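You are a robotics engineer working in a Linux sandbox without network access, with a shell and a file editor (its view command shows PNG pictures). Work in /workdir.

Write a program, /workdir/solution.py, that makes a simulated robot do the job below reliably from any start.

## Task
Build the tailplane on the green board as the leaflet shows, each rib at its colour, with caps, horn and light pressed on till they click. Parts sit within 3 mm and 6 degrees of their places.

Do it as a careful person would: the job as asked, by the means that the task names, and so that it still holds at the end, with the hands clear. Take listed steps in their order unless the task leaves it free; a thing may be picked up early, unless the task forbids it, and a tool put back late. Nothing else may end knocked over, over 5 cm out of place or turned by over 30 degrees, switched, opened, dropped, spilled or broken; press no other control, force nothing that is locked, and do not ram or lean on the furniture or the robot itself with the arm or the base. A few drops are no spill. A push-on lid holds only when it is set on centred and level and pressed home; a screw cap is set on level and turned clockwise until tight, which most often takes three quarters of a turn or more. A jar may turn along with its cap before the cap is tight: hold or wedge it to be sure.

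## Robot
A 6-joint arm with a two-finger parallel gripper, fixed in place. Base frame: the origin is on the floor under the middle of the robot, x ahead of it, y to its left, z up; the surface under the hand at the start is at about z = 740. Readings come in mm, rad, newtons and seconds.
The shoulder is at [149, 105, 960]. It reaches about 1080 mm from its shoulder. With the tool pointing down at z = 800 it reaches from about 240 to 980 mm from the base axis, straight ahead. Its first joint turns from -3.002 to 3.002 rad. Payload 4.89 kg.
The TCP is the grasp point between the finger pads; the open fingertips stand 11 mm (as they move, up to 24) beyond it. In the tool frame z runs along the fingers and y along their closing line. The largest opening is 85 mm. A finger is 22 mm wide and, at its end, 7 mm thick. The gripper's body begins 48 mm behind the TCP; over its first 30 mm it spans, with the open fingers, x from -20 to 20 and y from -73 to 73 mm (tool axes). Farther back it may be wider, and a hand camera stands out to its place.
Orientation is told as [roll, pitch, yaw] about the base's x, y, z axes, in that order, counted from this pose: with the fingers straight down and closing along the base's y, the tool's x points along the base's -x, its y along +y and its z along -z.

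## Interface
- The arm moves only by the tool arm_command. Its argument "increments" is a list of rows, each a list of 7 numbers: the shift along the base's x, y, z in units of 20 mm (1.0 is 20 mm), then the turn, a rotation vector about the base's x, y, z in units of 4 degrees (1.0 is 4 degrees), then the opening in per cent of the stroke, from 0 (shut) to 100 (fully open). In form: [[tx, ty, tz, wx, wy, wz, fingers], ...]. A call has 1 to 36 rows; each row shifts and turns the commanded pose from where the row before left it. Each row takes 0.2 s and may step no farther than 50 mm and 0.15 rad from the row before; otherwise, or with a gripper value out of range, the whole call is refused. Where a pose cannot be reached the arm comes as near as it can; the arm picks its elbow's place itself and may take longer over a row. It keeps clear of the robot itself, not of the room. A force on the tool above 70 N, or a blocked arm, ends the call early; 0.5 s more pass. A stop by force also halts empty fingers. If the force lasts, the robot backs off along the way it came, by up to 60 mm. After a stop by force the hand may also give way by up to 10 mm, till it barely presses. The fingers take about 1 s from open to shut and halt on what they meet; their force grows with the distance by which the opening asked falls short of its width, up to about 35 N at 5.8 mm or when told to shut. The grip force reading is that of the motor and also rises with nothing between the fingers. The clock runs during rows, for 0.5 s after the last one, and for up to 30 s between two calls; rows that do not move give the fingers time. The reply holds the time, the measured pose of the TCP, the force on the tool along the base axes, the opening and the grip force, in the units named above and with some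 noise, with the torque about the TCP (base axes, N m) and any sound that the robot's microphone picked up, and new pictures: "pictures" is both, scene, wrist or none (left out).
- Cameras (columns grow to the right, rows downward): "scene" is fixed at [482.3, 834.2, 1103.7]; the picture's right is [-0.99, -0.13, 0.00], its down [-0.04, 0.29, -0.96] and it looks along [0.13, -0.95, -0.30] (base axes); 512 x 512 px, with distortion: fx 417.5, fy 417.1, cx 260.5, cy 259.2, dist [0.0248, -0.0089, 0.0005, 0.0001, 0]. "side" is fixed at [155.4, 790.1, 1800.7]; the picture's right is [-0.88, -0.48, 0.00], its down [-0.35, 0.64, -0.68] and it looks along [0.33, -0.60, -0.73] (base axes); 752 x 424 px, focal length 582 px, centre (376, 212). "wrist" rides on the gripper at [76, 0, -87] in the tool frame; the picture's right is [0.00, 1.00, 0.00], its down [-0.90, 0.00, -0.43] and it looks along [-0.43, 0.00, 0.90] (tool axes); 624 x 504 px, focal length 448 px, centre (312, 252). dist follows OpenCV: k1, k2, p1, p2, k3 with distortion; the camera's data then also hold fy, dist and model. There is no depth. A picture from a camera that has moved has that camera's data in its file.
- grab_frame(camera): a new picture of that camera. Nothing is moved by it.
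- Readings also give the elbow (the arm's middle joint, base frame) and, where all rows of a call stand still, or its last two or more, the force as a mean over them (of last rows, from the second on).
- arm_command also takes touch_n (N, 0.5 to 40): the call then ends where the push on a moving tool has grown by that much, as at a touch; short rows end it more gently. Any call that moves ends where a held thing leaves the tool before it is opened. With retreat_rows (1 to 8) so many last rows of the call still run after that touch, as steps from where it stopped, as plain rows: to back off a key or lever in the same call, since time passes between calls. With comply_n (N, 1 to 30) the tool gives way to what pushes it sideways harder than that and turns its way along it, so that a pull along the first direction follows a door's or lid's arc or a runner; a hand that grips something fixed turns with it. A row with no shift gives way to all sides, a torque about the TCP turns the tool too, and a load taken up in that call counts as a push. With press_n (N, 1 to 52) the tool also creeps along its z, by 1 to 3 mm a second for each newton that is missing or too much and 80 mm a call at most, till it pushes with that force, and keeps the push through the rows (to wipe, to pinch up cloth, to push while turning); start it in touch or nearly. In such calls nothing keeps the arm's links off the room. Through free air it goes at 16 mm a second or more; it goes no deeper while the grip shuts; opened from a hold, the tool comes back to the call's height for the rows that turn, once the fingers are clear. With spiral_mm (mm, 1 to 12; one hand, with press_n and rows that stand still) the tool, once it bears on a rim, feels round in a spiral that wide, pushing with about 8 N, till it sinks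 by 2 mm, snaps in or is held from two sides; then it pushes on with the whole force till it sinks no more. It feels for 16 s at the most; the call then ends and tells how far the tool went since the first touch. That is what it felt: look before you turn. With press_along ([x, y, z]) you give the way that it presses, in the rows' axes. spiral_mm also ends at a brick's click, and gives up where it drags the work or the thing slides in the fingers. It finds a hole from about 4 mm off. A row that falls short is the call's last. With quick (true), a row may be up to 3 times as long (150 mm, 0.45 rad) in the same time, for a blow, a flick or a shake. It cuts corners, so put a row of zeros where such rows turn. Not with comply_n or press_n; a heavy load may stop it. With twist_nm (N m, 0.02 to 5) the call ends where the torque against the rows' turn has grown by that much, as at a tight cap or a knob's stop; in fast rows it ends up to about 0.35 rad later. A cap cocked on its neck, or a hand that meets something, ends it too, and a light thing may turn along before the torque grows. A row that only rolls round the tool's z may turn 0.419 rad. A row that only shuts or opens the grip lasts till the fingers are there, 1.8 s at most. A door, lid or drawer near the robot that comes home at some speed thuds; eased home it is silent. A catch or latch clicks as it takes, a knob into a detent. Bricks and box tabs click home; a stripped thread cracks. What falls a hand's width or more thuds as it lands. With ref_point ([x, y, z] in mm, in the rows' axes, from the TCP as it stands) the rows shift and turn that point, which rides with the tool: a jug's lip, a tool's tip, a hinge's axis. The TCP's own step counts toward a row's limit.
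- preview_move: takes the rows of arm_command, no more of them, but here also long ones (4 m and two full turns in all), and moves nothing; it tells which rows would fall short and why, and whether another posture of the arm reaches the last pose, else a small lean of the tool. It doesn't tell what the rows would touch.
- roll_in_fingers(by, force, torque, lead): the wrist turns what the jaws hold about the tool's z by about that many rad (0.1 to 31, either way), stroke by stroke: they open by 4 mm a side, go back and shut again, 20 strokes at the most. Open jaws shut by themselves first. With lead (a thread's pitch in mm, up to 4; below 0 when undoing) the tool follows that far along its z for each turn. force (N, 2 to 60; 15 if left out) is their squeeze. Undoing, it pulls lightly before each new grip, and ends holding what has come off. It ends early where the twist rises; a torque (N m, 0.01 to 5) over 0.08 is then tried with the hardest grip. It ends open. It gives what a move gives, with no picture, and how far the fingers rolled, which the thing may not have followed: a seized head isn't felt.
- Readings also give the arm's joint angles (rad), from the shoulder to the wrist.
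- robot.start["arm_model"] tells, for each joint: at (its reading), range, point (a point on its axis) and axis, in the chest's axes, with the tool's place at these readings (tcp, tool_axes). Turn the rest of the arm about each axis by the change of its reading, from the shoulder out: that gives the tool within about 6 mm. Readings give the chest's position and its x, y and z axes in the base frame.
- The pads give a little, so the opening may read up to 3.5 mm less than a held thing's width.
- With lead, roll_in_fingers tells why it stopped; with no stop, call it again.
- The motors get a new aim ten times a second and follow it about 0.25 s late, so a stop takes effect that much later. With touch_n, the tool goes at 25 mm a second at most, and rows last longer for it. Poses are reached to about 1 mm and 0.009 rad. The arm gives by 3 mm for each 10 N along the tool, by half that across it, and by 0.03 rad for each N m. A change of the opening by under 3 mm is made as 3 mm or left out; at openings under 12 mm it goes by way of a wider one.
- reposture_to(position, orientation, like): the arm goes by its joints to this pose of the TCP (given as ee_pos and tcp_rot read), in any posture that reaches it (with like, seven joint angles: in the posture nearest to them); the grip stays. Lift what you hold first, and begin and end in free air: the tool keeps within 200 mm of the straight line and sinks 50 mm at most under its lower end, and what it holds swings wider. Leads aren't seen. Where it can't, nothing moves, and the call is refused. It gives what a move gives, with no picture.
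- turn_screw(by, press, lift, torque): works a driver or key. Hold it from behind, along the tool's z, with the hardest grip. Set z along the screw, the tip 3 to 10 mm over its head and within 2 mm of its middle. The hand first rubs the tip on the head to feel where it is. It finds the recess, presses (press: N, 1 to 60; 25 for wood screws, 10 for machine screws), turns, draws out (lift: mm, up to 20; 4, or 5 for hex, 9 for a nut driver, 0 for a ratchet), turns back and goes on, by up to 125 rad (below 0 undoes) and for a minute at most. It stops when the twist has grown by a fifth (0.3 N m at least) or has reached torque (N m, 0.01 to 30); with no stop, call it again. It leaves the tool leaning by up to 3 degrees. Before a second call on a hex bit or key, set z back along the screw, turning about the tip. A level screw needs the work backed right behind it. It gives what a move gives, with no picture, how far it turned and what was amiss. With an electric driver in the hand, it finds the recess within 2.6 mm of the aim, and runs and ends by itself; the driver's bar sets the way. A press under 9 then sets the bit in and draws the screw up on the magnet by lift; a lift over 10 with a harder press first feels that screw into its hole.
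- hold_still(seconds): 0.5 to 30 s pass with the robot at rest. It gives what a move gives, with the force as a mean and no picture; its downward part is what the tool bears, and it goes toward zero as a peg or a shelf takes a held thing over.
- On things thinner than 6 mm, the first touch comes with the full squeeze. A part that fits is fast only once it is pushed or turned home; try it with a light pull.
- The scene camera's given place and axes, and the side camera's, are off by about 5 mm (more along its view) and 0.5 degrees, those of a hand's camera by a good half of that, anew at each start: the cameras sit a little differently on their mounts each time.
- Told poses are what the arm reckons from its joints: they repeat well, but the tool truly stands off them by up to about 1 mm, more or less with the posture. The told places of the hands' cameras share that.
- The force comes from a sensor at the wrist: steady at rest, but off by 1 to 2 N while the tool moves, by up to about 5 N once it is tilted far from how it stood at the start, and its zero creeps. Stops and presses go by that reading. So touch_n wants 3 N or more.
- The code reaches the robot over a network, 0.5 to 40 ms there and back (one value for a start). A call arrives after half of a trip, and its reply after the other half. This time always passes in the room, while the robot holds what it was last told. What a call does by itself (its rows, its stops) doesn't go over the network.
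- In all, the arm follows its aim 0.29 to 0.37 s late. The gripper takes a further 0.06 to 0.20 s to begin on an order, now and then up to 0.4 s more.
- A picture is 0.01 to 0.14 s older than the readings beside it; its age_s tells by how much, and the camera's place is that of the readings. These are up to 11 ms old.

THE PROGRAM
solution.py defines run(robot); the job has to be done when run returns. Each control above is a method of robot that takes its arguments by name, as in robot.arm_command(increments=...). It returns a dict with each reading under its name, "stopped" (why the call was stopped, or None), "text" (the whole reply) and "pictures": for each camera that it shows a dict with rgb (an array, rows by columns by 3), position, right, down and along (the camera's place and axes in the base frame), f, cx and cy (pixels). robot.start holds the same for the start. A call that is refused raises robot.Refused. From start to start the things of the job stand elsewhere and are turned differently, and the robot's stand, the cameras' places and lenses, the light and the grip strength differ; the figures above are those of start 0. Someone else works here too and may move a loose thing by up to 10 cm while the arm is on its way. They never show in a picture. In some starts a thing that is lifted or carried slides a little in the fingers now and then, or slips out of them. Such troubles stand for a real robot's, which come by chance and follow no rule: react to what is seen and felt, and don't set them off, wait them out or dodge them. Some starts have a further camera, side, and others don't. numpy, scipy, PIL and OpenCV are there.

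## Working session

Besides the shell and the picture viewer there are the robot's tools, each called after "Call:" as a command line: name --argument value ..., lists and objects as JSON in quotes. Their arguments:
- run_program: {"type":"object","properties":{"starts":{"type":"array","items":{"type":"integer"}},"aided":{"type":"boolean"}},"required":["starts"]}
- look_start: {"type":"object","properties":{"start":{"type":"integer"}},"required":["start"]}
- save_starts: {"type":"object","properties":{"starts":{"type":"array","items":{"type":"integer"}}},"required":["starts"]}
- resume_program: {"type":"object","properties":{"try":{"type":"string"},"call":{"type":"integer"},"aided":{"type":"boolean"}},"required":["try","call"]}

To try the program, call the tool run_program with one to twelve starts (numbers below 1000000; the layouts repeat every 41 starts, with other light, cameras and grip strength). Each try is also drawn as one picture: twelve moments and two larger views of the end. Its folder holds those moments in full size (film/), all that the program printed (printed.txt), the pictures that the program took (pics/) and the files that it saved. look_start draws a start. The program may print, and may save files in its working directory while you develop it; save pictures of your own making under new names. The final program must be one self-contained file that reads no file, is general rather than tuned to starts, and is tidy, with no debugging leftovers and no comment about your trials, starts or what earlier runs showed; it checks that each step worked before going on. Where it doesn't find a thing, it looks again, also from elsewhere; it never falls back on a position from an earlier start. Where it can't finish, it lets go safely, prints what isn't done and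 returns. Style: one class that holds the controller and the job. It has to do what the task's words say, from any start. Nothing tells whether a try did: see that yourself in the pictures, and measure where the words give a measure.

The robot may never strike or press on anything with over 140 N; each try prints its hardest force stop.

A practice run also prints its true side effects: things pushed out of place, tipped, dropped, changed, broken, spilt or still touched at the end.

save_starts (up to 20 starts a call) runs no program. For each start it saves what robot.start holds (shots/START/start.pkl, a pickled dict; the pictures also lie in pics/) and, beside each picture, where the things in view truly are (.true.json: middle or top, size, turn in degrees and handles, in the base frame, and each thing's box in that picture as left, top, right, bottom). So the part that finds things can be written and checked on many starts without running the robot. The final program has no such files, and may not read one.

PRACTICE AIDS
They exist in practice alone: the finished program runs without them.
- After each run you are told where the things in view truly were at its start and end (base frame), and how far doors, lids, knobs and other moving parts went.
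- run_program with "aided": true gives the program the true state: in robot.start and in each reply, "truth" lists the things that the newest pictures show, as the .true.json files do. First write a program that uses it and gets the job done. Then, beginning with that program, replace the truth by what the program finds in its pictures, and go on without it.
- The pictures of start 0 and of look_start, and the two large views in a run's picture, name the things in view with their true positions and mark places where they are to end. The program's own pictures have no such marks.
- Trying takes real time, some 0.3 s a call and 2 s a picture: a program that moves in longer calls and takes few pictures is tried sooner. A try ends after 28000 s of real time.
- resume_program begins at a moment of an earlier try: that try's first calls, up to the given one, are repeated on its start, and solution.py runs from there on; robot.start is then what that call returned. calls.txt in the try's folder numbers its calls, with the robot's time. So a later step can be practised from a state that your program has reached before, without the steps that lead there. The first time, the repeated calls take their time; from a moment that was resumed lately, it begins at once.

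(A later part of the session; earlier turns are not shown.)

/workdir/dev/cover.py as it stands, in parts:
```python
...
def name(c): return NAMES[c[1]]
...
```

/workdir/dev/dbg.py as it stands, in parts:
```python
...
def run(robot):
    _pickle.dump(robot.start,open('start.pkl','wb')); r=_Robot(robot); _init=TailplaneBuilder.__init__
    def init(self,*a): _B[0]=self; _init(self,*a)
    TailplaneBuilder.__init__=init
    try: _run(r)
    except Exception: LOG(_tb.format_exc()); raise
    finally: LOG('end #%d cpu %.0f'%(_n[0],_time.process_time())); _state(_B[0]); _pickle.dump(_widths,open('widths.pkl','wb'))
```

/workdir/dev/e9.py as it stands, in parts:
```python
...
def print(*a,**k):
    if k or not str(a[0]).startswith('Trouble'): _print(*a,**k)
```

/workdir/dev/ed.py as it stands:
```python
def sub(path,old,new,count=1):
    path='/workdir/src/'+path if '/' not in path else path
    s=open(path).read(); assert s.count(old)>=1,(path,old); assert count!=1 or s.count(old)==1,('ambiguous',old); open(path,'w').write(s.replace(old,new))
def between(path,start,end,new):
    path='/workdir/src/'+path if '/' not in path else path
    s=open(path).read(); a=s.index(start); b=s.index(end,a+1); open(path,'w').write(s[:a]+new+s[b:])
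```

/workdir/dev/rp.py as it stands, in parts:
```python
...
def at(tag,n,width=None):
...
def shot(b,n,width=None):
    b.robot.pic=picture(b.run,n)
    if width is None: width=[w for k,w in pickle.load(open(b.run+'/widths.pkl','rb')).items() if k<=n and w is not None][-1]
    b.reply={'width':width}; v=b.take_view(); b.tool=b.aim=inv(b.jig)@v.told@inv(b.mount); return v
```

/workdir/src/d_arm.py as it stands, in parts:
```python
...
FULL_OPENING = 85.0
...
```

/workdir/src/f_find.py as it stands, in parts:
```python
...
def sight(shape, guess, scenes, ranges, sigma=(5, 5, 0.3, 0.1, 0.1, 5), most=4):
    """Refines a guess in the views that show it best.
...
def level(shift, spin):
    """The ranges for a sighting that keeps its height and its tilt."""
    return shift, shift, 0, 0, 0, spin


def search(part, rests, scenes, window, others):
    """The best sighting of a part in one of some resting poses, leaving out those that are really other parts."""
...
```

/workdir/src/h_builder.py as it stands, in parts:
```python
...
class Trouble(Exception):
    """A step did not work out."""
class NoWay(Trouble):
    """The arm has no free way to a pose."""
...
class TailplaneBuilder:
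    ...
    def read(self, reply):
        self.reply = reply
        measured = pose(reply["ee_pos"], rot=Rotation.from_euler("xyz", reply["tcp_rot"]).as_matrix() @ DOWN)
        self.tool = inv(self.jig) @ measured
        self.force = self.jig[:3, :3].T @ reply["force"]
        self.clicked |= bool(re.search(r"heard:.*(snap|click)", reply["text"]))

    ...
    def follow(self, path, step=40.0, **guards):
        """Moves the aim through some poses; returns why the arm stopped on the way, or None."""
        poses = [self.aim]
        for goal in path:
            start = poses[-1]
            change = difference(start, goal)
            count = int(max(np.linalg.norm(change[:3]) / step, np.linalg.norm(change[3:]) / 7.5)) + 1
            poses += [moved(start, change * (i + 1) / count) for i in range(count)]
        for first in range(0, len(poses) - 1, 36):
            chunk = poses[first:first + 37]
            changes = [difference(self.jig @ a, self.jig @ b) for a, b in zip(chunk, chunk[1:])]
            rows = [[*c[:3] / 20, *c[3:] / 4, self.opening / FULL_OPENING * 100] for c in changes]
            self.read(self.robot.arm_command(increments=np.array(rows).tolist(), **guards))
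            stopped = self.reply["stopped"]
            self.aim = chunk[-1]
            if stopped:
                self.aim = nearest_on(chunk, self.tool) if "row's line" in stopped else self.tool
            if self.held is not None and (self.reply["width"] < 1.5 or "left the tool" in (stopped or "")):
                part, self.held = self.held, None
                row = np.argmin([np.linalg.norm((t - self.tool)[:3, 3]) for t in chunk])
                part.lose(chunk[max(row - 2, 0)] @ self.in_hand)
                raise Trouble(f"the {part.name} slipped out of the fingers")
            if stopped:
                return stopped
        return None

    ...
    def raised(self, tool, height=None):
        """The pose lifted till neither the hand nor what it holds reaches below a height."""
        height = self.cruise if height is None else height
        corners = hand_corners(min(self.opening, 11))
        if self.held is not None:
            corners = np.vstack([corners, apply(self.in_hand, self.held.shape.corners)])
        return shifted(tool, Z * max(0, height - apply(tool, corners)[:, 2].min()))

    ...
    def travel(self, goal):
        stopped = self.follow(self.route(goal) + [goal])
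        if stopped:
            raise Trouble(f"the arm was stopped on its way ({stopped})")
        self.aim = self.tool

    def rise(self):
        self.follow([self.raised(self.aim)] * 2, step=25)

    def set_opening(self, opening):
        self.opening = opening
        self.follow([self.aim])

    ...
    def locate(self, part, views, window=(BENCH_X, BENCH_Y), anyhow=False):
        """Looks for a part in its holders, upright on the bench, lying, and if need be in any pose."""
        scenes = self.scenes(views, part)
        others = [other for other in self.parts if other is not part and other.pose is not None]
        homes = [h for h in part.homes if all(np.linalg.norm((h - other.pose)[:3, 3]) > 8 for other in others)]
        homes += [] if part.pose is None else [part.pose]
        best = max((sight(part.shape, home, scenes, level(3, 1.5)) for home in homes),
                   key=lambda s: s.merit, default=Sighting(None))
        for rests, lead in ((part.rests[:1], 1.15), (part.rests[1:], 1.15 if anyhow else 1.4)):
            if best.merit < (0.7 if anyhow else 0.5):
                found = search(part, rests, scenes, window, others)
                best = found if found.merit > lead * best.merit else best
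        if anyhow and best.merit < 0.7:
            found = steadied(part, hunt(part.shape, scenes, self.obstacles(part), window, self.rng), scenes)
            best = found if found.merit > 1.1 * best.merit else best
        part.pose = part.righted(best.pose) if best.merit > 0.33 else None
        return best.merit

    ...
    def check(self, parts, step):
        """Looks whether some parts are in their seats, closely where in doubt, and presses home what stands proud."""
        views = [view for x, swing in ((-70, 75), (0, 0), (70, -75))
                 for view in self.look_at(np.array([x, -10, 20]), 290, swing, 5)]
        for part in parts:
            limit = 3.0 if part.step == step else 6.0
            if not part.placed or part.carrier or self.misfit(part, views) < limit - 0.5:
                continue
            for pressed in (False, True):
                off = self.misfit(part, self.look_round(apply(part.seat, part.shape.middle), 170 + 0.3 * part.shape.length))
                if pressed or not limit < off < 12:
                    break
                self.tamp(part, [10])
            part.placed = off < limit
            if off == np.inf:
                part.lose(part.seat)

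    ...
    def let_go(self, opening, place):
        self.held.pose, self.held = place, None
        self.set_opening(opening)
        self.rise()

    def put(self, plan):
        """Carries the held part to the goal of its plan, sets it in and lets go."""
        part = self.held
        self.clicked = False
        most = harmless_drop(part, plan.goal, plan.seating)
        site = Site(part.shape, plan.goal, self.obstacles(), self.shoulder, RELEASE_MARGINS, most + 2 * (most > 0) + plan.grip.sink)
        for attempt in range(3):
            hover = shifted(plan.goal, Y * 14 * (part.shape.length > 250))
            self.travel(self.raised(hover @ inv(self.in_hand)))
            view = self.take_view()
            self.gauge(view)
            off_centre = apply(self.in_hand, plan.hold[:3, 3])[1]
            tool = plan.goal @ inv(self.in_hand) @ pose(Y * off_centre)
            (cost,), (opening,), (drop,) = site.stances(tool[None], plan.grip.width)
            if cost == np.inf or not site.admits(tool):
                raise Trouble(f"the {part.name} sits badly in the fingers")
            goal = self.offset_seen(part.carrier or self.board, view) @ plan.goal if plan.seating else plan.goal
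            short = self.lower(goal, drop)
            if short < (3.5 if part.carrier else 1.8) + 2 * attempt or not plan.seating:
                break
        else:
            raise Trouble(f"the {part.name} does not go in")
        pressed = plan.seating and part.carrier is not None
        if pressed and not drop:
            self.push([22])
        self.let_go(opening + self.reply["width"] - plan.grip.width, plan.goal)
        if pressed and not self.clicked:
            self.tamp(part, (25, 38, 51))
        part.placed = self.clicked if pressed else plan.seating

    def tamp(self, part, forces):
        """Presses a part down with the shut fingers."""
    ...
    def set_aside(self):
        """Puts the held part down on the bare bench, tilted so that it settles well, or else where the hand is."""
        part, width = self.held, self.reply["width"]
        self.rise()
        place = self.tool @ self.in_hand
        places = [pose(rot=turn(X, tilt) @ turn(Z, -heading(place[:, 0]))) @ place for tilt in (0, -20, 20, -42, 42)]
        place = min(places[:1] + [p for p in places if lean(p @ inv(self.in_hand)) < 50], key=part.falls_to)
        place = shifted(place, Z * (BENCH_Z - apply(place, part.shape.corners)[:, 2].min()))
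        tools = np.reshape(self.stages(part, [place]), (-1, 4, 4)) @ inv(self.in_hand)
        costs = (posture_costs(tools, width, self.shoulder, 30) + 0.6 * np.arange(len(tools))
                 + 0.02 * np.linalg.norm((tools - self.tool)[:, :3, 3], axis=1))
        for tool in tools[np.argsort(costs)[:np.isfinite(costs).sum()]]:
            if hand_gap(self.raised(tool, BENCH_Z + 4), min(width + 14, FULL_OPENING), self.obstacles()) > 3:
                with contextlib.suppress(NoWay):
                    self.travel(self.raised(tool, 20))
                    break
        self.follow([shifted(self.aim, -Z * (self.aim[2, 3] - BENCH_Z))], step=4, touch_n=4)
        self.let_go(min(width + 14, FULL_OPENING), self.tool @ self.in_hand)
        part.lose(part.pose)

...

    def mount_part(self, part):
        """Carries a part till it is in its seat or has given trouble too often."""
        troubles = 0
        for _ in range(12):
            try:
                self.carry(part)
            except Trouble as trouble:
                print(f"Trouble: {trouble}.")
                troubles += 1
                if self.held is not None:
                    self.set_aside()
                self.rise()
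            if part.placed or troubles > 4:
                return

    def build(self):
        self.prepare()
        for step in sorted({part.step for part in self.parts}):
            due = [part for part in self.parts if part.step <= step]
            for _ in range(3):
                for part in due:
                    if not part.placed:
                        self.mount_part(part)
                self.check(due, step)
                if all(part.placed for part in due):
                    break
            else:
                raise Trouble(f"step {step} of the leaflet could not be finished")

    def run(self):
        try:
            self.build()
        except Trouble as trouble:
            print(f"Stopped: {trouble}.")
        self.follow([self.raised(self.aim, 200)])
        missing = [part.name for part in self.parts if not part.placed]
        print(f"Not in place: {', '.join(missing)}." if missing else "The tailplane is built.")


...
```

```bash
cd /workdir; cat src/g_plan.py; cat dev/ed.py dev/e9.py dev/p.py mk.sh
```

```text
# ---------------------------------------------------------------- planning a grasp

GAPS = np.array([0.0, 1.0, 1.5, 2.0, 3.0, 4.0])
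GAP_COSTS = np.array([100.0, 5.0, 3.5, 2.2, 0.7, 0.0])
PICK_MARGINS = {7.0: 0.0, 4.5: 0.4, 2.7: 0.8, 1.8: 3.0}
SKEW_MARGINS = {16.0: 0.0, 11.0: 2.0, 7.0: 5.0, 4.5: 8.0, 2.7: 11.0}
RELEASE_MARGINS = {4.2: 0.0, 1.6: 0.6}
REGRIP_COST = 9.0
ROLL_GAP, ROLL_PRELOAD = 2.2, 2.0


class Relief:
    """The heights of the things round a spot, grown by each of GAPS."""

    def __init__(self, points, low, high):
        heights = height_map(points, low, high)
        self.low, self.size, self.top = np.float32(low), heights.shape, heights.max() + GAPS[-1]
        discs = [cv2.getStructuringElement(cv2.MORPH_ELLIPSE, (2 * int(gap / RELIEF_CELL) + 1,) * 2) for gap in GAPS]
        self.grown = [cv2.dilate(heights, disc).ravel() + np.float32(0.5 + 0.55 * gap) for disc, gap in zip(discs, GAPS)]

    def under(self, points):
        """The heights under some points."""
        cells = np.moveaxis(np.int32((points[..., :2] - self.low[:2]) / RELIEF_CELL + 0.5), -1, 0)
        return self.grown[0][np.ravel_multi_index(cells, self.size, "clip")]

    def spare(self, tools, opening):
        """For each tool pose and each gap, how far the hand could sink and still keep that gap."""
        tools, points = np.float32(tools), hand_points(opening)
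        z = tools[:, 2, :3] @ points.T + tools[:, 2, 3:]
        near = z.min(0, initial=np.inf) < max(self.top, z.min(initial=np.inf) + 1)
        z, points = z[:, near], points[near]
        row, col = (np.clip(((tools[:, i, :3] @ points.T + (tools[:, i, 3:] - self.low[i])) / RELIEF_CELL + 0.5)
                            .astype(np.int32), 0, self.size[i] - 1) for i in (0, 1))
        cells = row * self.size[1] + col
        return np.stack([(z - grown[cells]).min(1, initial=np.inf) for grown in self.grown], 1)


def posture_costs(tools, width, shoulder, drop=0.0):
    """The costs of a stack of tool poses as far as they don't depend on the things round about."""
    costs = np.full(tools.shape[:-2], np.inf)
    upright = tools[..., 2, 2] < -0.4
    tools = tools[upright]
    lowest = (tools[:, 2, :3] @ hand_corners(width).T).min(1) + tools[:, 2, 3] + drop
    lifted = tools.copy()
    lifted[:, 2, 3] += 70
    posture = Posture(tools, shoulder)
    possible = posture.reachable & Posture(lifted, shoulder).reachable & (lowest > BENCH_Z + 1.2)
    leaning = np.degrees(np.arccos(np.minimum(-tools[:, 2, 2], 1)))
    costs[upright] = np.where(possible, 0.08 * leaning + 0.001 * leaning ** 2 + 0.004 * np.abs(posture.roll)
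                              + 4 * ramp(np.abs(posture.roll), 158, LAST_JOINT_LIMIT), np.inf)
    return costs


def stand_off(tools):
    """Where a straight descent ends; a hand that is tilted sideways goes on from there along its fingers."""
    return shifted(tools, -36 * np.abs(tools[..., 2, 1:2]) * tools[..., :3, 2])


class Site:
    """A part's pose among the things round it, as a place for the hand to come down to.

    margins gives the cost of each gap between the open fingers and the part; drop is the greatest
    height from which the part may be let go.
    """

    def __init__(self, shape, place, points, shoulder, margins, drop=0.0):
        self.shoulder, self.margins, self.drops = shoulder, margins, np.arange(0, drop + 0.1, 1.0)
        self.own = own = apply(place, shape.skin)
        window = own.min(0) - 200, own.max(0) + 200
        self.tall = points[points[:, 2] > 70]
        self.others = Relief(points, *window)
        self.everything = self.others if margins is RELEASE_MARGINS else Relief(np.vstack([points, own]), *window)

    def stances(self, tools, width):
        """For each tool pose, the least cost for want of room, and the opening and drop that give it."""
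        table = np.full((len(tools), len(self.margins), len(self.drops)), np.inf)
        shut = self.others.spare(tools, width)
        some = shut[:, 0] + self.drops[-1] > 0
        openings = np.minimum(width + 2 * np.array(list(self.margins)), FULL_OPENING)
        for i, (opening, cost) in enumerate(zip(openings, self.margins.values())):
            deep = tools[some] @ pose(Z * max(0, fingertip(width) - fingertip(opening)))
            spare = np.minimum(shut[some], self.everything.spare(stand_off(deep), opening))
            tilted = np.abs(deep[:, 2, 1]) > 0.02
            spare[tilted] = np.minimum(spare[tilted], self.others.spare(deep[tilted], opening))
            table[some, i] = (np.where(spare[..., None] + self.drops > 0, GAP_COSTS[:, None], np.inf).min(1)
                              + cost + 0.5 * self.drops)
        table = table.reshape(len(tools), len(self.margins) * len(self.drops))
        margin, drop = np.divmod(table.argmin(1), len(self.drops))
        return table.min(1), openings[margin], self.drops[drop]

    def choose(self, tools, rough, width, limits):
        """For each row of tool poses, the cost, column and opening of the best one below the row's limit."""
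        worth = rough < limits[:, None]
        costs, openings = np.full((2, *rough.shape), np.inf)
        if worth.any():
            costs[worth], openings[worth], _ = self.stances(tools[worth], width)
        best = np.arange(len(rough)), (costs + rough).argmin(1)
        return (costs + rough)[best], best[1], openings[best]

    def admits(self, tool, opening=None):
        """Whether the arm has room and, if an opening is given, the open hand clears the part."""
        posture = Posture(tool, self.shoulder)
        return (posture.reachable and arm_gap(posture, self.tall) >= 0
                and (opening is None or hand_gap(tool, opening, self.own) > 1))


@dataclass
class Plan:
    """A carry: hold is the tool's pose in the part's frame, grasp the same before the fingers shut.

    Without a goal, the part is only lifted out of where it lies.
    """
    cost: float = np.inf
    grip: Grip = None
    hold: np.ndarray = None
    grasp: np.ndarray = None
    opening: float = FULL_OPENING
    goal: np.ndarray = None
    seating: bool = False
    wall: Wall = None


def harmless_drop(part, goal, seating):
    """From how high a part may be let go over a goal."""
    return part.drop if seating else np.clip(tipping_angle(part.shape, goal) // 8, 1, 5)


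def plan_carry(part, start, goal, points, shoulder, seating, skewed=False):
    """The cheapest way to take a part from one pose to another in a single grasp.

    A skewed grasp lets the fingers turn the part as they shut, which reaches farther.
    """
    drop = harmless_drop(part, goal, seating)
    source = Site(part.shape, start, points, shoulder, SKEW_MARGINS if skewed else PICK_MARGINS)
    target = Site(part.shape, goal, points, shoulder, RELEASE_MARGINS, drop)
    turns = np.array([pose(yaw=yaw) for yaw in part.turns])
    angles = list(itertools.product((-20, -10, 0, 10, 20), (-20, 0, 20))) if skewed else [(0, 0)]
    best = Plan(60.0)
    for grip in part.grips:
        holds, costs = grip.holds(part.shape)
        pads = pose(Z * (fingertip(grip.width) - 5))
        skews = np.array([pads @ twist((0, 0, 0, tip, 0, spin)) @ inv(pads) for tip, spin in angles])
        places = goal @ turns @ holds[:, None]
        place_costs = posture_costs(places, grip.width, shoulder, drop) + 22 * seating * (1 + places[..., 2, 2])
        useful = costs + place_costs.min(1) < best.cost
        holds, costs, places, place_costs = (a[useful] for a in (holds, costs, places, place_costs))
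        grasps = (turns[:, None] @ holds[:, None, None] @ skews).reshape(len(holds), len(turns) * len(skews), 4, 4)
        pick_costs = (posture_costs(start @ grasps, grip.width, shoulder)
                      + np.tile(0.2 * np.linalg.norm(angles, axis=1), len(turns)))
        bounds = costs + pick_costs.min(1) + place_costs.min(1)
        order = np.argsort(bounds)
        for batch in np.array_split(order, len(order) * len(turns) // 240 + 1):
            if not len(batch) or bounds[batch[0]] > best.cost - 0.2:
                break
            left = best.cost - costs[batch]
            place, placed, _ = target.choose(places[batch], place_costs[batch], grip.width,
                                             left - pick_costs[batch].min(1))
            pick, picked, opening = source.choose(start @ grasps[batch], pick_costs[batch], grip.width, left - place)
            totals = costs[batch] + place + pick
            for k in np.argsort(totals):
                if totals[k] >= best.cost:
                    break
                i, spin = batch[k], turns[picked[k] // len(skews)]
                if source.admits(start @ grasps[i, picked[k]], opening[k]) and target.admits(places[i, placed[k]]):
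                    best = Plan(totals[k], grip, spin @ holds[i], grasps[i, picked[k]], opening[k],
                                goal @ turns[placed[k]] @ inv(spin), seating)
    return best if best.grip else Plan()


def pinches(own, rot, rng, count=90):
    """Random tool poses of one turn with some points between the pads, the widths held and the costs.

    A pinch is good where the two contacts face each other and lie well within the pads.
    """
    local = np.float32(own @ rot)
    tips = rng.choice(local, count) + np.float32(Z * rng.uniform(3, 10, (count, 1)))
    outside = np.maximum(np.abs(local[:, 0] - tips[:, :1]) - 11, local[:, 2] - tips[:, 2:])
    outward = np.float32([-local[:, 1], local[:, 1]])[:, None]
    outer, inner = (np.where(outside < limit, outward, -1e4) for limit in (1, -2.5))
    faces = inner.max(-1)
    weights = np.exp(np.maximum(inner - faces[..., None], -20) / 0.4)
    contacts = weights @ local / weights.sum(-1)[..., None]
    widths = faces.sum(0)
    costs = (3 * (outer.max(-1) - faces).sum(0) + 0.03 * np.linalg.norm(contacts.mean(0) - local.mean(0), axis=1)
             + np.square(contacts[1] - contacts[0]) @ (70, 0, 30) / (widths + 3) ** 2
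             + 3 * ramp(tips[:, 2] - contacts[..., 2].max(0), 6, 2.5))
    widths = np.clip(2 * np.round(widths / 2), 2, FULL_OPENING - 5)
    spots = np.c_[tips[:, 0], (faces[1] - faces[0]) / 2, tips[:, 2] - fingertip(widths)]
    return shifted(pose(rot=rot), spots @ rot.T), widths, costs + 100 * (faces.sum(0) > FULL_OPENING - 6)


def plan_pinch(part, points, shoulder, rng, count=260):
    """Any hold at all on a part that lies awkwardly, good enough to lift it out."""
    site = Site(part.shape, part.pose, points, shoulder, PICK_MARGINS)
    angles = rng.normal(0, (25, 25, 1500 / part.shape.length), (count, 3)) * rng.random((count, 3))
    angles[:, 2] += heading(part.pose[:, 0]) + rng.choice([0, 90, 180, 270], count, p=[0.42, 0.08] * 2)
    rots = Rotation.from_euler("xyz", angles, degrees=True).as_matrix() @ DOWN
    tools, widths, costs = map(np.concatenate, zip(*[pinches(site.own, rot, rng) for rot in rots]))
    openings = np.zeros(len(tools))
    for width in np.unique(widths):
        some = np.flatnonzero((widths == width) & (costs < 14))
        room, openings[some], _ = site.stances(tools[some], width)
        costs[some] += room + 0.5 * posture_costs(tools[some], width, shoulder)
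    costs[openings == 0] = np.inf
    for i in np.argsort(costs)[:50]:
        if costs[i] < 24 and site.admits(tools[i], openings[i]):
            hold = inv(part.pose) @ tools[i]
            return Plan(costs[i], Grip(1, (0, widths[i]), ()), hold, hold, openings[i])
    return Plan()


def roll_start(part, place, wall, shoulder):
    """The pose of the open hand with one fingertip on the top of a part that lies flat against a wall."""
    along, height = apply(inv(wall.foot) @ place, X * part.grips[1].best)[0], part.shape.high[2]
    spot = along, height - FULL_OPENING / 2, fingertip(FULL_OPENING) + ROLL_GAP
    tools = np.array([wall.foot @ pose(spot, rot=turn(Z, yaw) @ DOWN) for yaw in (0, 180)])
    return tools[posture_costs(tools, FULL_OPENING, shoulder).argmin()]


def plan_to_wall(part, wall, side, points, shoulder, skewed):
    """The carry that lays a part flat before a wall, with its underside towards it."""
    middle, thickness = part.shape.middle, np.ptp(part.shape.corners[:, 1])
    goal = wall.foot @ pose((0, wall.gap, thickness / 2), rot=turn(X, -90) @ turn(Z, side)) @ pose(-middle * (1, 1, 0))
    above, tool = points[points[:, 2] > wall.foot[2, 3] + 1], roll_start(part, goal, wall, shoulder)
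    swept = [apply(shifted(goal, -by * wall.foot[:3, 1]), part.shape.skin) for by in np.arange(0, wall.gap - 2, 6)]
    swept += [apply(shifted(tool, by * wall.foot[:3, 1]), hand_points(FULL_OPENING)) for by in (-25, -12, 0, wall.gap + 4)]
    if KDTree(above).query(np.vstack(swept), distance_upper_bound=2)[0].min() < 2:
        return Plan()
    plan = plan_carry(part, part.pose, goal, points, shoulder, False, skewed)
    plan.wall = wall
    return plan


def freeing_shifts(part, site):
    """For each of many level directions, the free shift that gives the fingers most room, and its worth."""
    own = apply(part.pose, part.shape.skin)[::len(part.shape.skin) // 200 + 1]
    ways = np.array([turn(Z, heading(part.pose[:, 0]) + angle) @ X for angle in range(0, 360, 10)])
    shifts = ways[:, None] * np.linspace(0.5, 20 + min(0.3 * part.shape.length, 100), 16)[:, None]
    places = own + shifts[:, :, None]
    sunk = np.sum(site.others.under(places) > places[..., 2] + 2.5, axis=-1)
    blocked = np.cumsum((sunk > sunk[:, :1] + 1) | (places[..., 1].mean(-1) < BENCH_Y[0] + 35), axis=1) > 0
    room = np.zeros(blocked.shape)
    for grip in part.grips:
        holds, costs = grip.holds(part.shape)
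        costs = costs + posture_costs(part.pose @ holds, grip.width, site.shoulder)
        for i in np.argsort(costs)[:min(np.isfinite(costs).sum(), 400):25]:
            spare = site.others.spare(shifted(part.pose @ holds[i], shifts.reshape(-1, 3)), grip.width + 14)
            room = np.maximum(room, (spare > 0).mean(1).reshape(room.shape))
    worth = ~blocked * (2 * gaussian_filter(room, (0, 1.5)) + ramp(np.linalg.norm(shifts, axis=-1), 0, 16))
    return shifts[np.arange(len(ways)), worth.argmax(1)], worth.max(1)


def plan_shove(part, points, shoulder, rng):
    """A pose of the shut hand beside a part, or else on it, and a stroke that moves the part into the open."""
    site, own, count = Site(part.shape, part.pose, points, shoulder, PICK_MARGINS), apply(part.pose, part.shape.skin), 9000
    shifts, worth = freeing_shifts(part, site)
    way, spots = rng.choice(len(shifts), count, p=np.exp(2 * worth) / np.exp(2 * worth).sum()), rng.choice(own, count)
    run_up = unit(shifts[way]) * rng.uniform(0, 24, (count, 1))
    hands = np.array([pose(Z * (fingertip(0) - 6), rot=turn(Z, yaw) @ DOWN) for yaw in range(0, 360, 10)])
    tools, strokes = shifted(rng.choice(hands, count), spots - run_up), run_up + shifts[way]
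    free = np.min([site.others.spare(shifted(tools, share * strokes), 0.0)[:, 2] for share in np.linspace(0, 1, 6)], 0)
    tools = shifted(tools, Z * np.maximum(-free, 0)[:, None])
    landing = -site.everything.spare(tools, 0.0)[:, 2]
    off_centre = np.abs(np.cross(spots - own.mean(0), unit(run_up))[:, 2]) / part.shape.length
    costs = (0.1 * posture_costs(tools, 0.0, shoulder) - worth[way] + 2 * off_centre + rng.normal(0, 0.1, count) + rng.normal(0, 0.5, len(shifts))[way]
             + np.where(landing > 0.1, rng.uniform(1.5, 5) + 9 * (landing < 3), ramp(-free, 1, 2.5) + 9 * (free < -2.5)))
    return tools[costs.argmin()], strokes[costs.argmin()]


def plan_chain(part, stages, points, shoulder, skewed=False):
    """The first carry of the cheapest chain that takes a part to its seat by way of some stages.

    Carries are worked out in full only once their rough cost puts them on the best chain.
    """
    places = [part.pose, *stages, part.target]
    last = len(places) - 1
    drawn_in = shifted(part.pose, -150 * skewed * unit((part.pose[:3, 3] - shoulder) * (1, 1, 0)))
    turns = np.array([pose(yaw=yaw) for yaw in part.turns])
    drops = [0, *(harmless_drop(part, stage, False) for stage in stages), part.drop]
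    costs = np.full((last + 1, last + 1), np.inf)
    for grip in part.grips:
        holds, own = grip.holds(part.shape)
        picks, puts = (np.array([posture_costs(place @ turns @ holds[:, None], grip.width, shoulder, drop * putting).min(1)
                                 for place, drop in zip([drawn_in, *places[1:]], drops)]) for putting in (0, 1))
        costs = np.minimum(costs, [(own + pick + puts).min(1) for pick in picks])
    spots = np.array([apply(place, part.shape.middle) for place in places])
    shaky = [0, *(100 / tipping_angle(part.shape, stage) for stage in stages), 0]
    tolls = REGRIP_COST + 0.01 * np.linalg.norm(spots - spots[:, None], axis=-1) + shaky
    costs, plans = costs + tolls + 4, {}
    while True:
        before = dijkstra(costs, indices=0, return_predecessors=True)[1]
        if before[last] < 0:
            return Plan()
        chain = [last]
        while chain[0] > 0:
            chain.insert(0, before[chain[0]])
        unknown = [pair for pair in zip(chain, chain[1:]) if pair not in plans]
        if not unknown:
            return plans[0, chain[1]]
        i, j = unknown[0]
        plans[i, j] = plan_carry(part, places[i], places[j], points, shoulder, j == last, skewed and i == 0)
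        costs[i, j] = plans[i, j].cost + tolls[i, j]


def sub(path,old,new,count=1):
    path='/workdir/src/'+path if '/' not in path else path
    s=open(path).read(); assert s.count(old)>=1,(path,old); assert count!=1 or s.count(old)==1,('ambiguous',old); open(path,'w').write(s.replace(old,new))
def between(path,start,end,new):
    path='/workdir/src/'+path if '/' not in path else path
    s=open(path).read(); a=s.index(start); b=s.index(end,a+1); open(path,'w').write(s[:a]+new+s[b:])

# drops parts on purpose and lets the program recover
import random as _random
def _drop(b,plan,share):
    part=b.held; hover=b.raised(plan.goal@inv(b.in_hand)); path=b.route(hover)
    poses=[b.aim]
    for g in path:
        s=poses[-1]; c=difference(s,g); n=int(max(np.linalg.norm(c[:3])/40,np.linalg.norm(c[3:])/7.5))+1
        poses+=[moved(s,c*(i+1)/n) for i in range(n)]
    k=max(2,int(share*(len(poses)-1))); poses=(poses+[poses[-1]]*3)[max(0,k+3-36):k+4]
    if np.linalg.norm((poses[0]-b.aim)[:3,3])>1: b.follow([poses[0]])
    ch=[difference(b.jig@p,b.jig@q) for p,q in zip(poses,poses[1:])]
    rows=[[*c[:3]/20,*c[3:]/4,0.0 if i<len(ch)-4 else min(100,(b.reply['width']+14)/0.85)] for i,c in enumerate(ch)]
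    b.opening=rows[-1][-1]*0.85; b.read(b.robot.arm_command(increments=np.array(rows).tolist())); b.aim=poses[-1]
    b.held=None; part.lose(poses[-3]@b.in_hand); LOG('   FORCED DROP',part.name,'%.2f'%share,part.last_at)
_put=TailplaneBuilder.put; _dropped=set(); _rng=[None]
def _put2(b,plan):
    p=b.held
    if p.name in _todo and p.name not in _dropped:
        _dropped.add(p.name); _drop(b,plan,_rng[0].uniform(0.15,0.95)); raise Trouble('x')
    _put(b,plan)
TailplaneBuilder.put=_put2; _todo=set()
def _build(b):
    _rng[0]=rng=_random.Random(int(b.robot.start['ee_pos'][0]*10)+SEED)
    _todo.update(p.name for p in b.parts if re.search(DROP,p.name) and rng.random()<SHARE)
    b.prepare()
    for step in sorted({p.step for p in b.parts}):
        due=[p for p in b.parts if p.step<=step]
        if step>LAST: break
        if all(p.placed for p in due): continue
        for _ in range(2):
            for p in due:
                if not p.placed and not hasattr(p,'failed'):
                    b.mount_part(p)
                    if not p.placed: p.failed=True; LOG('GAVE UP',p.name); print('GAVE UP',p.name)
            b.check(due,step)
            if all(p.placed or hasattr(p,'failed') for p in due): break
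        if sum(hasattr(p,'failed') for p in due)>1: break
TailplaneBuilder.build=_build
_print=print
def print(*a,**k):
    if k or not str(a[0]).startswith('Trouble'): _print(*a,**k)
DROP,SHARE,SEED,LAST='spar|rib',0.85,2,3
#!/bin/bash
# mk.sh [extra dev files]: assembles solution.py
cd /workdir && cat src/*.py "$@" > solution.py && python -m py_compile solution.py && python -m pyflakes solution.py 2>/dev/null | head
```

```bash
cd /workdir; grep -n -A22 "^def room_shape" src/b_shapes.py; grep -n -A16 "^def leaflet_shape" src/b_shapes.py; grep -n -E "^[A-Z_, ]+ = " src/b_shapes.py; cat dev/rp.py
```

```text
238:def room_shape():
239-    """Room to keep out of: the tool chest and what stands on the next bench."""
240-    shape = Shape(12).box((510, 950), (-1000, -355), (0, 228), "red")
241-    shape.box((570, 950), (-1000, -540), (228, 300), "red")
242-    shape.box((-552, -502), (-215, -15), (BENCH_Z, 60), "wood")
243-    shape.box((-538, -516), (-105, -30), (60, 165), "wood")
244-    shape.box((-548, -502), (70, 130), (BENCH_Z, 105), "white")
245-    shape.box((-545, -507), (8, 48), (BENCH_Z, 45), "red")
246-    shape.box((-800, -570), (-230, 80), (BENCH_Z, 50), "wood")
247-    return shape.prism([(195, BENCH_Z), (335, 260), (400, BENCH_Z)], 0, -900, -485, "white").done()
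248-
249-
232:def leaflet_shape():
233-    """A card that leans back on a folded foot; the origin is the middle of its lower edge."""
234-    shape = Shape(6).prism([(0, 0), (137, 263), (138, 262.5), (1, 0)], 0, -210, 210, "white")
235-    return shape.prism([(20, 0), (110, 190), (190, 0)], 0, -80, 80, "white").done()
236-
237-
238-def room_shape():
239-    """Room to keep out of: the tool chest and what stands on the next bench."""
240-    shape = Shape(12).box((510, 950), (-1000, -355), (0, 228), "red")
241-    shape.box((570, 950), (-1000, -540), (228, 300), "red")
242-    shape.box((-552, -502), (-215, -15), (BENCH_Z, 60), "wood")
243-    shape.box((-538, -516), (-105, -30), (60, 165), "wood")
244-    shape.box((-548, -502), (70, 130), (BENCH_Z, 105), "white")
245-    shape.box((-545, -507), (8, 48), (BENCH_Z, 45), "red")
246-    shape.box((-800, -570), (-230, 80), (BENCH_Z, 50), "wood")
247-    return shape.prism([(195, BENCH_Z), (335, 260), (400, BENCH_Z)], 0, -900, -485, "white").done()
248-
4:PAINT = {
11:MATERIALS = list(PAINT)
116:BENCH_X, BENCH_Y, BENCH_Z = (-470.0, 700.0), (-262.0, 440.0), -12.0
117:BOARD_HALF, SPAR_Y = (205.0, 115.0), 35.0
118:RIB_X = [-127.5 + 51 * i for i in range(6)]
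119:RIB_COLOURS = ["red", "yellow", "green", "blue", "black", "white"]
120:RIB_NOSE = [97.3 - 5.2 * i for i in range(6)]
121:BLOCK_X, HINGE_X, HINGE_Y = 151.0, 102.0, -85.0
122:LAMP_PIN = (7.8, -27.0)
123:SOCKET = (-51.0, -2.0)
124:UNDERSIDE = [(-56, 0)] + notch(-SPAR_Y, 9.8, 0, 11) + notch(SPAR_Y, 9.8, 0, 11)
205:RACK_X, RACK_Y, RACK_Z = [-243.0 - 37 * i for i in range(6)], -155.0, BENCH_Z + 4
206:STAND_Y = (-210.0, -166.0)
207:CRADLE = (331.0, -15.0)
208:HOLDER = (352.0, -210.0, 3.0)
"""replay helper: a builder at call n of a run"""
from lib import *
import json,re,os
class Fake:
    def __init__(s,start): s.start=start
    def grab_frame(s,camera): return {'pictures':{'wrist':s.pic}}
def picture(run,n):
    calls=[int(l.split()[0]) for l in open(run+'/calls.txt') if 'grab_frame' in l]
    n=sorted(int(os.path.basename(f)[:3]) for f in glob.glob(run+'/pics/*_wrist.png'))[calls.index(n)-len(calls)]
    j=json.load(open(f'{run}/pics/{n:03d}_wrist.json')); j=j.get('camera',j) if isinstance(j.get('camera'),dict) else j
    j['rgb']=cv2.imread(f'{run}/pics/{n:03d}_wrist.png')[...,::-1].copy(); return j
def at(tag,n,width=None):
    run=glob.glob(f'/workdir/runs/{tag}*')[0]; s=int(run.split('start')[-1])
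    f=f'{run}/start.pkl' if os.path.exists(f'{run}/start.pkl') else f'/workdir/shots/{s}/start.pkl'
    b=TailplaneBuilder(Fake(pickle.load(open(f,'rb')))); b.run=run
    st=pickle.load(open([f for f in sorted(glob.glob(run+'/state*.pkl')) if int(f[-7:-4])<=n][-1],'rb'))
    b.jig,b.gains,b.mount,b.mount_error,b.leaflet.pose=st['jig'],st['gains'],st['mount'],st['err'],st['leaflet']; b.room.pose=np.eye(4)
    for p,(q,ok) in zip(b.parts,st['parts']): p.pose,p.placed=q,ok
    b.P={p.name:p for p in b.parts}
    return b
def shot(b,n,width=None):
    b.robot.pic=picture(b.run,n)
    if width is None: width=[w for k,w in pickle.load(open(b.run+'/widths.pkl','rb')).items() if k<=n and w is not None][-1]
    b.reply={'width':width}; v=b.take_view(); b.tool=b.aim=inv(b.jig)@v.told@inv(b.mount); return v
```

```bash
cd /workdir/dev; cat > /tmp/e.py <<'EOF'
from ed import *
H='h_builder.py'
sub(H,'''            self.read(self.robot.arm_command(increments=np.array(rows).tolist(), **guards))
''','''            try:
                self.read(self.robot.arm_command(increments=np.array(rows).tolist(), **guards))
            except self.robot.Refused as refusal:
                raise Trouble(f"a move was refused ({refusal})") from refusal
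''')
sub(H,'''            raise Trouble(f"the arm was stopped on its way ({stopped})")''','''            raise NoWay(f"the arm was stopped on its way ({stopped})")''')
sub(H,'''        self.opening = opening
        self.follow([self.aim])''','''        self.opening = np.clip(opening, 0, FULL_OPENING)
        self.follow([self.aim])''')
sub(H,'''        scenes = self.scenes(views, part)
        others = [other for''','''        if not views:
            return 0.0
        scenes = self.scenes(views, part)
        others = [other for''')
sub(H,'''                self.tamp(part, [10])
''','''                self.attempt(self.tamp, part, [10])
''')
sub(H,'''            if short < (3.5 if part.carrier else 1.8) + 2 * attempt or not plan.seating:
''','''            if short < (3.5 if part.carrier else 1.8) + 2 * attempt or self.clicked or not plan.seating:
''')
sub(H,'''        part.placed = self.clicked if pressed else plan.seating
''','''        if pressed and not self.clicked:
            raise Trouble(f"the {part.name} has not clicked")
        part.placed = plan.seating
''')
sub(H,'''        self.let_go(min(width + 14, FULL_OPENING), self.tool @ self.in_hand)''','''        self.let_go(width + 14, self.tool @ self.in_hand)''')
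between(H,'    def mount_part(self, part):','    def build(self):','''    def attempt(self, action, *things):
        """Tries something and tells whether it went well; if not, the hand is emptied and lifted."""
        try:
            action(*things)
            return True
        except Trouble as trouble:
            print(f"Trouble: {trouble}.")
        self.clear_hand()
        return False

    def clear_hand(self):
        with contextlib.suppress(Trouble):
            if self.held is not None:
                self.set_aside()
        self.rise()

    def mount_part(self, part):
        """Carries a part till it is in its seat or has given trouble too often."""
        troubles = 0
        for _ in range(14):
            if part.placed or troubles > 5:
                return
            troubles += not self.attempt(self.carry, part)

''')
sub(H,'''                for part in due:
                    if not part.placed:
                        self.mount_part(part)
''','''                for part in due:
                    self.mount_part(part)
''')
sub(H,'''        self.follow([self.raised(self.aim, 200)])
        missing = [part.name for part in self.parts if not part.placed]
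        print(f"Not in place: {', '.join(missing)}." if missing else "The tailplane is built.")
''','''        finally:
            missing = [part.name for part in self.parts if not part.placed]
            print(f"Not in place: {', '.join(missing)}." if missing else "The tailplane is built.")
            self.clear_hand()
            self.follow([self.raised(self.aim, 200)])
''')
EOF
PYTHONPATH=. python /tmp/e.py; cd ..; ./mk.sh; cd dev; cat > t20.py <<'EOF'
from rp import *
import sys
tag=sys.argv[1]
run=glob.glob(f'/workdir/runs/{tag}*')[0]
log=open(run+'/log.txt').read().split('\n')
ends=[]
for i,l in enumerate(log):
    if l.startswith('   check'):
        m=[re.search(r'#(\d+) misfit',k) for k in log[max(0,i-22):i]]; m=[int(k[1]) for k in m if k]
        if m: ends.append(m[-1])
calls=[int(l.split()[0]) for l in open(run+'/calls.txt') if 'grab_frame' in l]
import lib
for n in ends[-int(sys.argv[2]):]:
    b=at(tag,n)
    views=[shot(b,k) for k in [c for c in calls if c<=n][-3:]]
    out=[]
    for p in b.parts:
        if p.placed:
            s=sight(p.shape,p.pose,b.scenes(views,p),level(1.5,1),(1,1,.4,1.5,.3,1.5))
            out.append('%s %.2f/%.2f'%(p.name[:9],s.support,s.colour))
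    print(n,', '.join(out))
EOF
python t20.py 016_start4 3; cat lib.py | head -20
```

```text
325 main spar 0.72/1.00, hinge spa 0.63/1.00, red rib 0.72/0.80, yellow ri 0.69/1.00, green rib 0.63/1.00, blue rib 0.64/1.00, black rib 0.55/1.00, white rib 0.71/1.00, root bloc 0.88/1.00, tip block 0.79/1.00, root brac 0.58/1.00, tip brack 0.62/1.00, elevator 0.82/1.00, root cap 0.58/0.65, tip cap 0.74/0.90, front str 0.66/1.00, rear stri 0.66/1.00
345 main spar 0.74/1.00, hinge spa 0.75/1.00, red rib 0.74/0.79, yellow ri 0.66/1.00, green rib 0.61/1.00, blue rib 0.61/1.00, black rib 0.59/1.00, white rib 0.74/1.00, root bloc 0.89/1.00, tip block 0.79/1.00, root brac 0.60/1.00, tip brack 0.65/1.00, elevator 0.77/1.00, root cap 0.57/0.64, tip cap 0.42/0.84, front str 0.62/1.00, rear stri 0.65/1.00, leading e 0.49/1.00
415 main spar 0.70/1.00, hinge spa 0.63/1.00, red rib 0.69/0.81, yellow ri 0.67/1.00, green rib 0.60/1.00, blue rib 0.60/1.00, black rib 0.58/1.00, white rib 0.75/1.00, root bloc 0.89/1.00, tip block 0.83/1.00, root brac 0.65/1.00, tip brack 0.55/1.00, elevator 0.80/1.00, root cap 0.61/0.66, tip cap 0.80/0.87, front str 0.61/1.00, rear stri 0.56/1.00, leading e 0.54/1.00, light 0.95/1.00, horn 0.69/1.00
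import glob,pickle,time
exec(''.join(open(f).read() for f in sorted(glob.glob('/workdir/src/*.py'))))
def overlay(view,items,zoom=2,crop=True,gain=1.3,pad=25):
    im=np.clip(255*(view.rgb[...,::-1]/255.)**(1/gain),0,255).astype(np.uint8)
    im=cv2.resize(im,None,fx=zoom,fy=zoom,interpolation=cv2.INTER_CUBIC); allp=[]
    for o in items:
        for p,d in zip(o.pixels,o.distinct):
            q=(p+0.5)*zoom-0.5; allp.append(q)
            cv2.circle(im,tuple(np.round(q*16).astype(int).tolist()),12,(255,0,255) if d else (255,128,0),-1,cv2.LINE_AA,4)
    if crop and allp:
        a=np.maximum(np.min(allp,0)-pad,0).astype(int); b=(np.max(allp,0)+pad).astype(int); im=im[a[1]:b[1],a[0]:b[0]]
    return im[::-1,::-1].copy()
def sheet(ims,width=1800,name='/tmp/m.png'):
    rows=[[]]
    for i in ims:
        if rows[-1] and sum(j.shape[1]+3 for j in rows[-1])+i.shape[1]>width: rows.append([])
        rows[-1].append(i)
    R=[]
    for r in rows:
        h=max(i.shape[0] for i in r); R.append(np.hstack([np.pad(i,((0,h-i.shape[0]+3),(0,3),(0,0))) for i in r]))
```

```bash
cd /workdir; echo "DROP,SHARE,SEED,LAST='block|bracket|elev|cap|string|rod|light|horn',0.8,3,10" > dev/p.py; ./mk.sh dev/dbg.py dev/p.py dev/e9.py
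```

```text
(no output)
```

Call:
run_program --starts '[13,14,15]'

```text
start 13: the program ran to its end; ended at 1537 s after 683 calls; force stops 0; side effects: none; picture: runs/023_start13/film.png
truly, at the start (base frame, mm): main spar middle [491.0, -209.0, 758.0], turned -135.0 degrees; hinge spar middle [523.0, -240.0, 758.0], turned -135.0 degrees; red rib middle [799.0, -16.0, 761.0], turned -135.0 degrees; yellow rib middle [719.0, -93.0, 761.0], turned -135.0 degrees; green rib middle [848.0, 40.0, 761.0], turned -135.0 degrees; blue rib middle [767.0, -37.0, 761.0], turned -135.0 degrees; black rib middle [818.0, 17.0, 761.0], turned -135.0 degrees; white rib middle [738.0, -60.0, 761.0], turned -135.0 degrees; root block middle [936.0, -174.0, 757.0], turned -137.0 degrees; tip block middle [975.0, -112.0, 760.0], turned -147.0 degrees; hinge bracket middle [806.0, -413.0, 754.0], turned 103.0 degrees; hinge bracket middle [942.0, -275.0, 754.0], turned -128.0 degrees; elevator middle [408.0, -787.0, 746.0], turned -46.0 degrees; stringer middle [465.0, -523.0, 745.0], turned 132.0 degrees; stringer middle [410.0, -567.0, 745.0], turned -45.0 degrees; leading edge rod middle [395.0, -649.0, 746.0], turned -29.0 degrees
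truly, at the end (base frame, mm): main spar middle [665.0, -382.0, 766.0], turned -135.0 degrees; hinge spar middle [615.0, -333.0, 766.0], turned -135.0 degrees; red rib middle [748.0, -286.0, 775.0], turned -135.0 degrees; yellow rib middle [711.0, -320.0, 775.0], turned -135.0 degrees; green rib middle [673.0, -355.0, 775.0], turned -135.0 degrees; blue rib middle [635.0, -389.0, 775.0], turned -135.0 degrees; black rib middle [598.0, -423.0, 775.0], turned -135.0 degrees; white rib middle [559.0, -457.0, 775.0], turned -135.0 degrees; root block middle [766.0, -270.0, 775.0], turned -135.0 degrees; tip block middle [531.0, -485.0, 778.0], turned -135.0 degrees; hinge bracket middle [523.0, -387.0, 776.0], turned -134.0 degrees; hinge bracket middle [667.0, -242.0, 776.0], turned -133.0 degrees; elevator middle [575.0, -295.0, 774.0], turned -135.0 degrees; stringer middle [664.0, -383.0, 787.0], turned -135.0 degrees; stringer middle [615.0, -333.0, 788.0], turned -135.0 degrees; leading edge rod middle [700.0, -418.0, 772.0], turned 39.0 degrees
The tailplane is built.

start 14: the program ran to its end; ended at 2211 s after 1068 calls; force stops 1, the hardest at 70 N; side effects: none; picture: runs/023_start14/film.png
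truly, at the start (base frame, mm): main spar middle [595.0, -150.0, 758.0], turned -90.0 degrees; hinge spar middle [639.0, -150.0, 758.0], turned -90.0 degrees; red rib middle [676.0, 204.0, 761.0], turned -90.0 degrees; yellow rib middle [674.0, 93.0, 761.0], turned -90.0 degrees; green rib middle [671.0, 278.0, 761.0], turned -90.0 degrees; blue rib middle [669.0, 167.0, 761.0], turned -90.0 degrees; black rib middle [666.0, 241.0, 761.0], turned -90.0 degrees; white rib middle [664.0, 130.0, 761.0], turned -90.0 degrees; root block middle [884.0, 180.0, 757.0], turned -96.0 degrees; tip block middle [849.0, 288.0, 760.0], turned -115.0 degrees; hinge bracket middle [976.0, 69.0, 754.0], turned -48.0 degrees; hinge bracket middle [882.0, 80.0, 754.0], turned -96.0 degrees; elevator middle [809.0, -548.0, 746.0], turned -2.0 degrees; stringer middle [812.0, -389.0, 745.0], turned 0.0 degrees; stringer middle [795.0, -436.0, 745.0], turned -1.0 degrees; leading edge rod middle [790.0, -481.0, 750.0], turned 0.0 degrees
truly, at the end (base frame, mm): main spar middle [840.0, -150.0, 766.0], turned -90.0 degrees; hinge spar middle [770.0, -150.0, 766.0], turned -90.0 degrees; red rib middle [831.0, -22.0, 775.0], turned -90.0 degrees; yellow rib middle [829.0, -73.0, 775.0], turned -90.0 degrees; green rib middle [826.0, -124.0, 775.0], turned -90.0 degrees; blue rib middle [824.0, -176.0, 775.0], turned -90.0 degrees; black rib middle [822.0, -227.0, 775.0], turned -90.0 degrees; white rib middle [819.0, -277.0, 775.0], turned -90.0 degrees; root block middle [832.0, 1.0, 775.0], turned -90.0 degrees; tip block middle [818.0, -317.0, 778.0], turned -90.0 degrees; hinge bracket middle [742.0, -49.0, 776.0], turned -89.0 degrees; hinge bracket middle [743.0, -252.0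, 776.0], turned -90.0 degrees; elevator middle [716.0, -151.0, 774.0], turned -90.0 degrees; stringer middle [592.0, 139.0, 745.0], turned -90.0 degrees; stringer middle [770.0, -151.0, 788.0], turned 90.0 degrees; leading edge rod middle [890.0, -149.0, 772.0], turned -96.0 degrees
GAVE UP front stringer
Not in place: front stringer.

start 15: the program ran to its end; ended at 1919 s after 950 calls; force stops 0; side effects: none; picture: runs/023_start15/film.png
truly, at the start (base frame, mm): main spar middle [645.0, -100.0, 758.0], turned -90.0 degrees; hinge spar middle [689.0, -100.0, 758.0], turned -90.0 degrees; red rib middle [726.0, 254.0, 761.0], turned -90.0 degrees; yellow rib middle [724.0, 143.0, 761.0], turned -90.0 degrees; green rib middle [721.0, 328.0, 761.0], turned -90.0 degrees; blue rib middle [719.0, 217.0, 761.0], turned -90.0 degrees; black rib middle [716.0, 291.0, 761.0], turned -90.0 degrees; white rib middle [714.0, 180.0, 761.0], turned -90.0 degrees; root block middle [925.0, 221.0, 757.0], turned -88.0 degrees; tip block middle [1059.0, 312.0, 760.0], turned -103.0 degrees; hinge bracket middle [929.0, 121.0, 754.0], turned -94.0 degrees; hinge bracket middle [910.0, 330.0, 754.0], turned -171.0 degrees; elevator middle [884.0, -550.0, 746.0], turned -15.0 degrees; stringer middle [945.0, -350.0, 745.0], turned -4.0 degrees; stringer middle [830.0, -393.0, 745.0], turned -1.0 degrees; leading edge rod middle [840.0, -431.0, 750.0], turned 0.0 degrees
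truly, at the end (base frame, mm): main spar middle [890.0, -100.0, 766.0], turned -90.0 degrees; hinge spar middle [820.0, -100.0, 766.0], turned -90.0 degrees; red rib middle [881.0, 28.0, 775.0], turned -90.0 degrees; yellow rib middle [879.0, -24.0, 775.0], turned -90.0 degrees; green rib middle [877.0, -75.0, 775.0], turned -90.0 degrees; blue rib middle [874.0, -126.0, 775.0], turned -90.0 degrees; black rib middle [872.0, -177.0, 775.0], turned -90.0 degrees; white rib middle [869.0, -228.0, 775.0], turned -90.0 degrees; root block middle [882.0, 51.0, 775.0], turned -90.0 degrees; tip block middle [868.0, -267.0, 778.0], turned -90.0 degrees; hinge bracket middle [794.0, -202.0, 776.0], turned -90.0 degrees; hinge bracket middle [793.0, 2.0, 776.0], turned -90.0 degrees; elevator middle [768.0, -101.0, 774.0], turned -90.0 degrees; stringer middle [639.0, 178.0, 745.0], turned 91.0 degrees; stringer middle [820.0, -100.0, 788.0], turned 90.0 degrees; leading edge rod middle [940.0, -100.0, 772.0], turned -96.0 degrees
GAVE UP front stringer
Not in place: front stringer.
```

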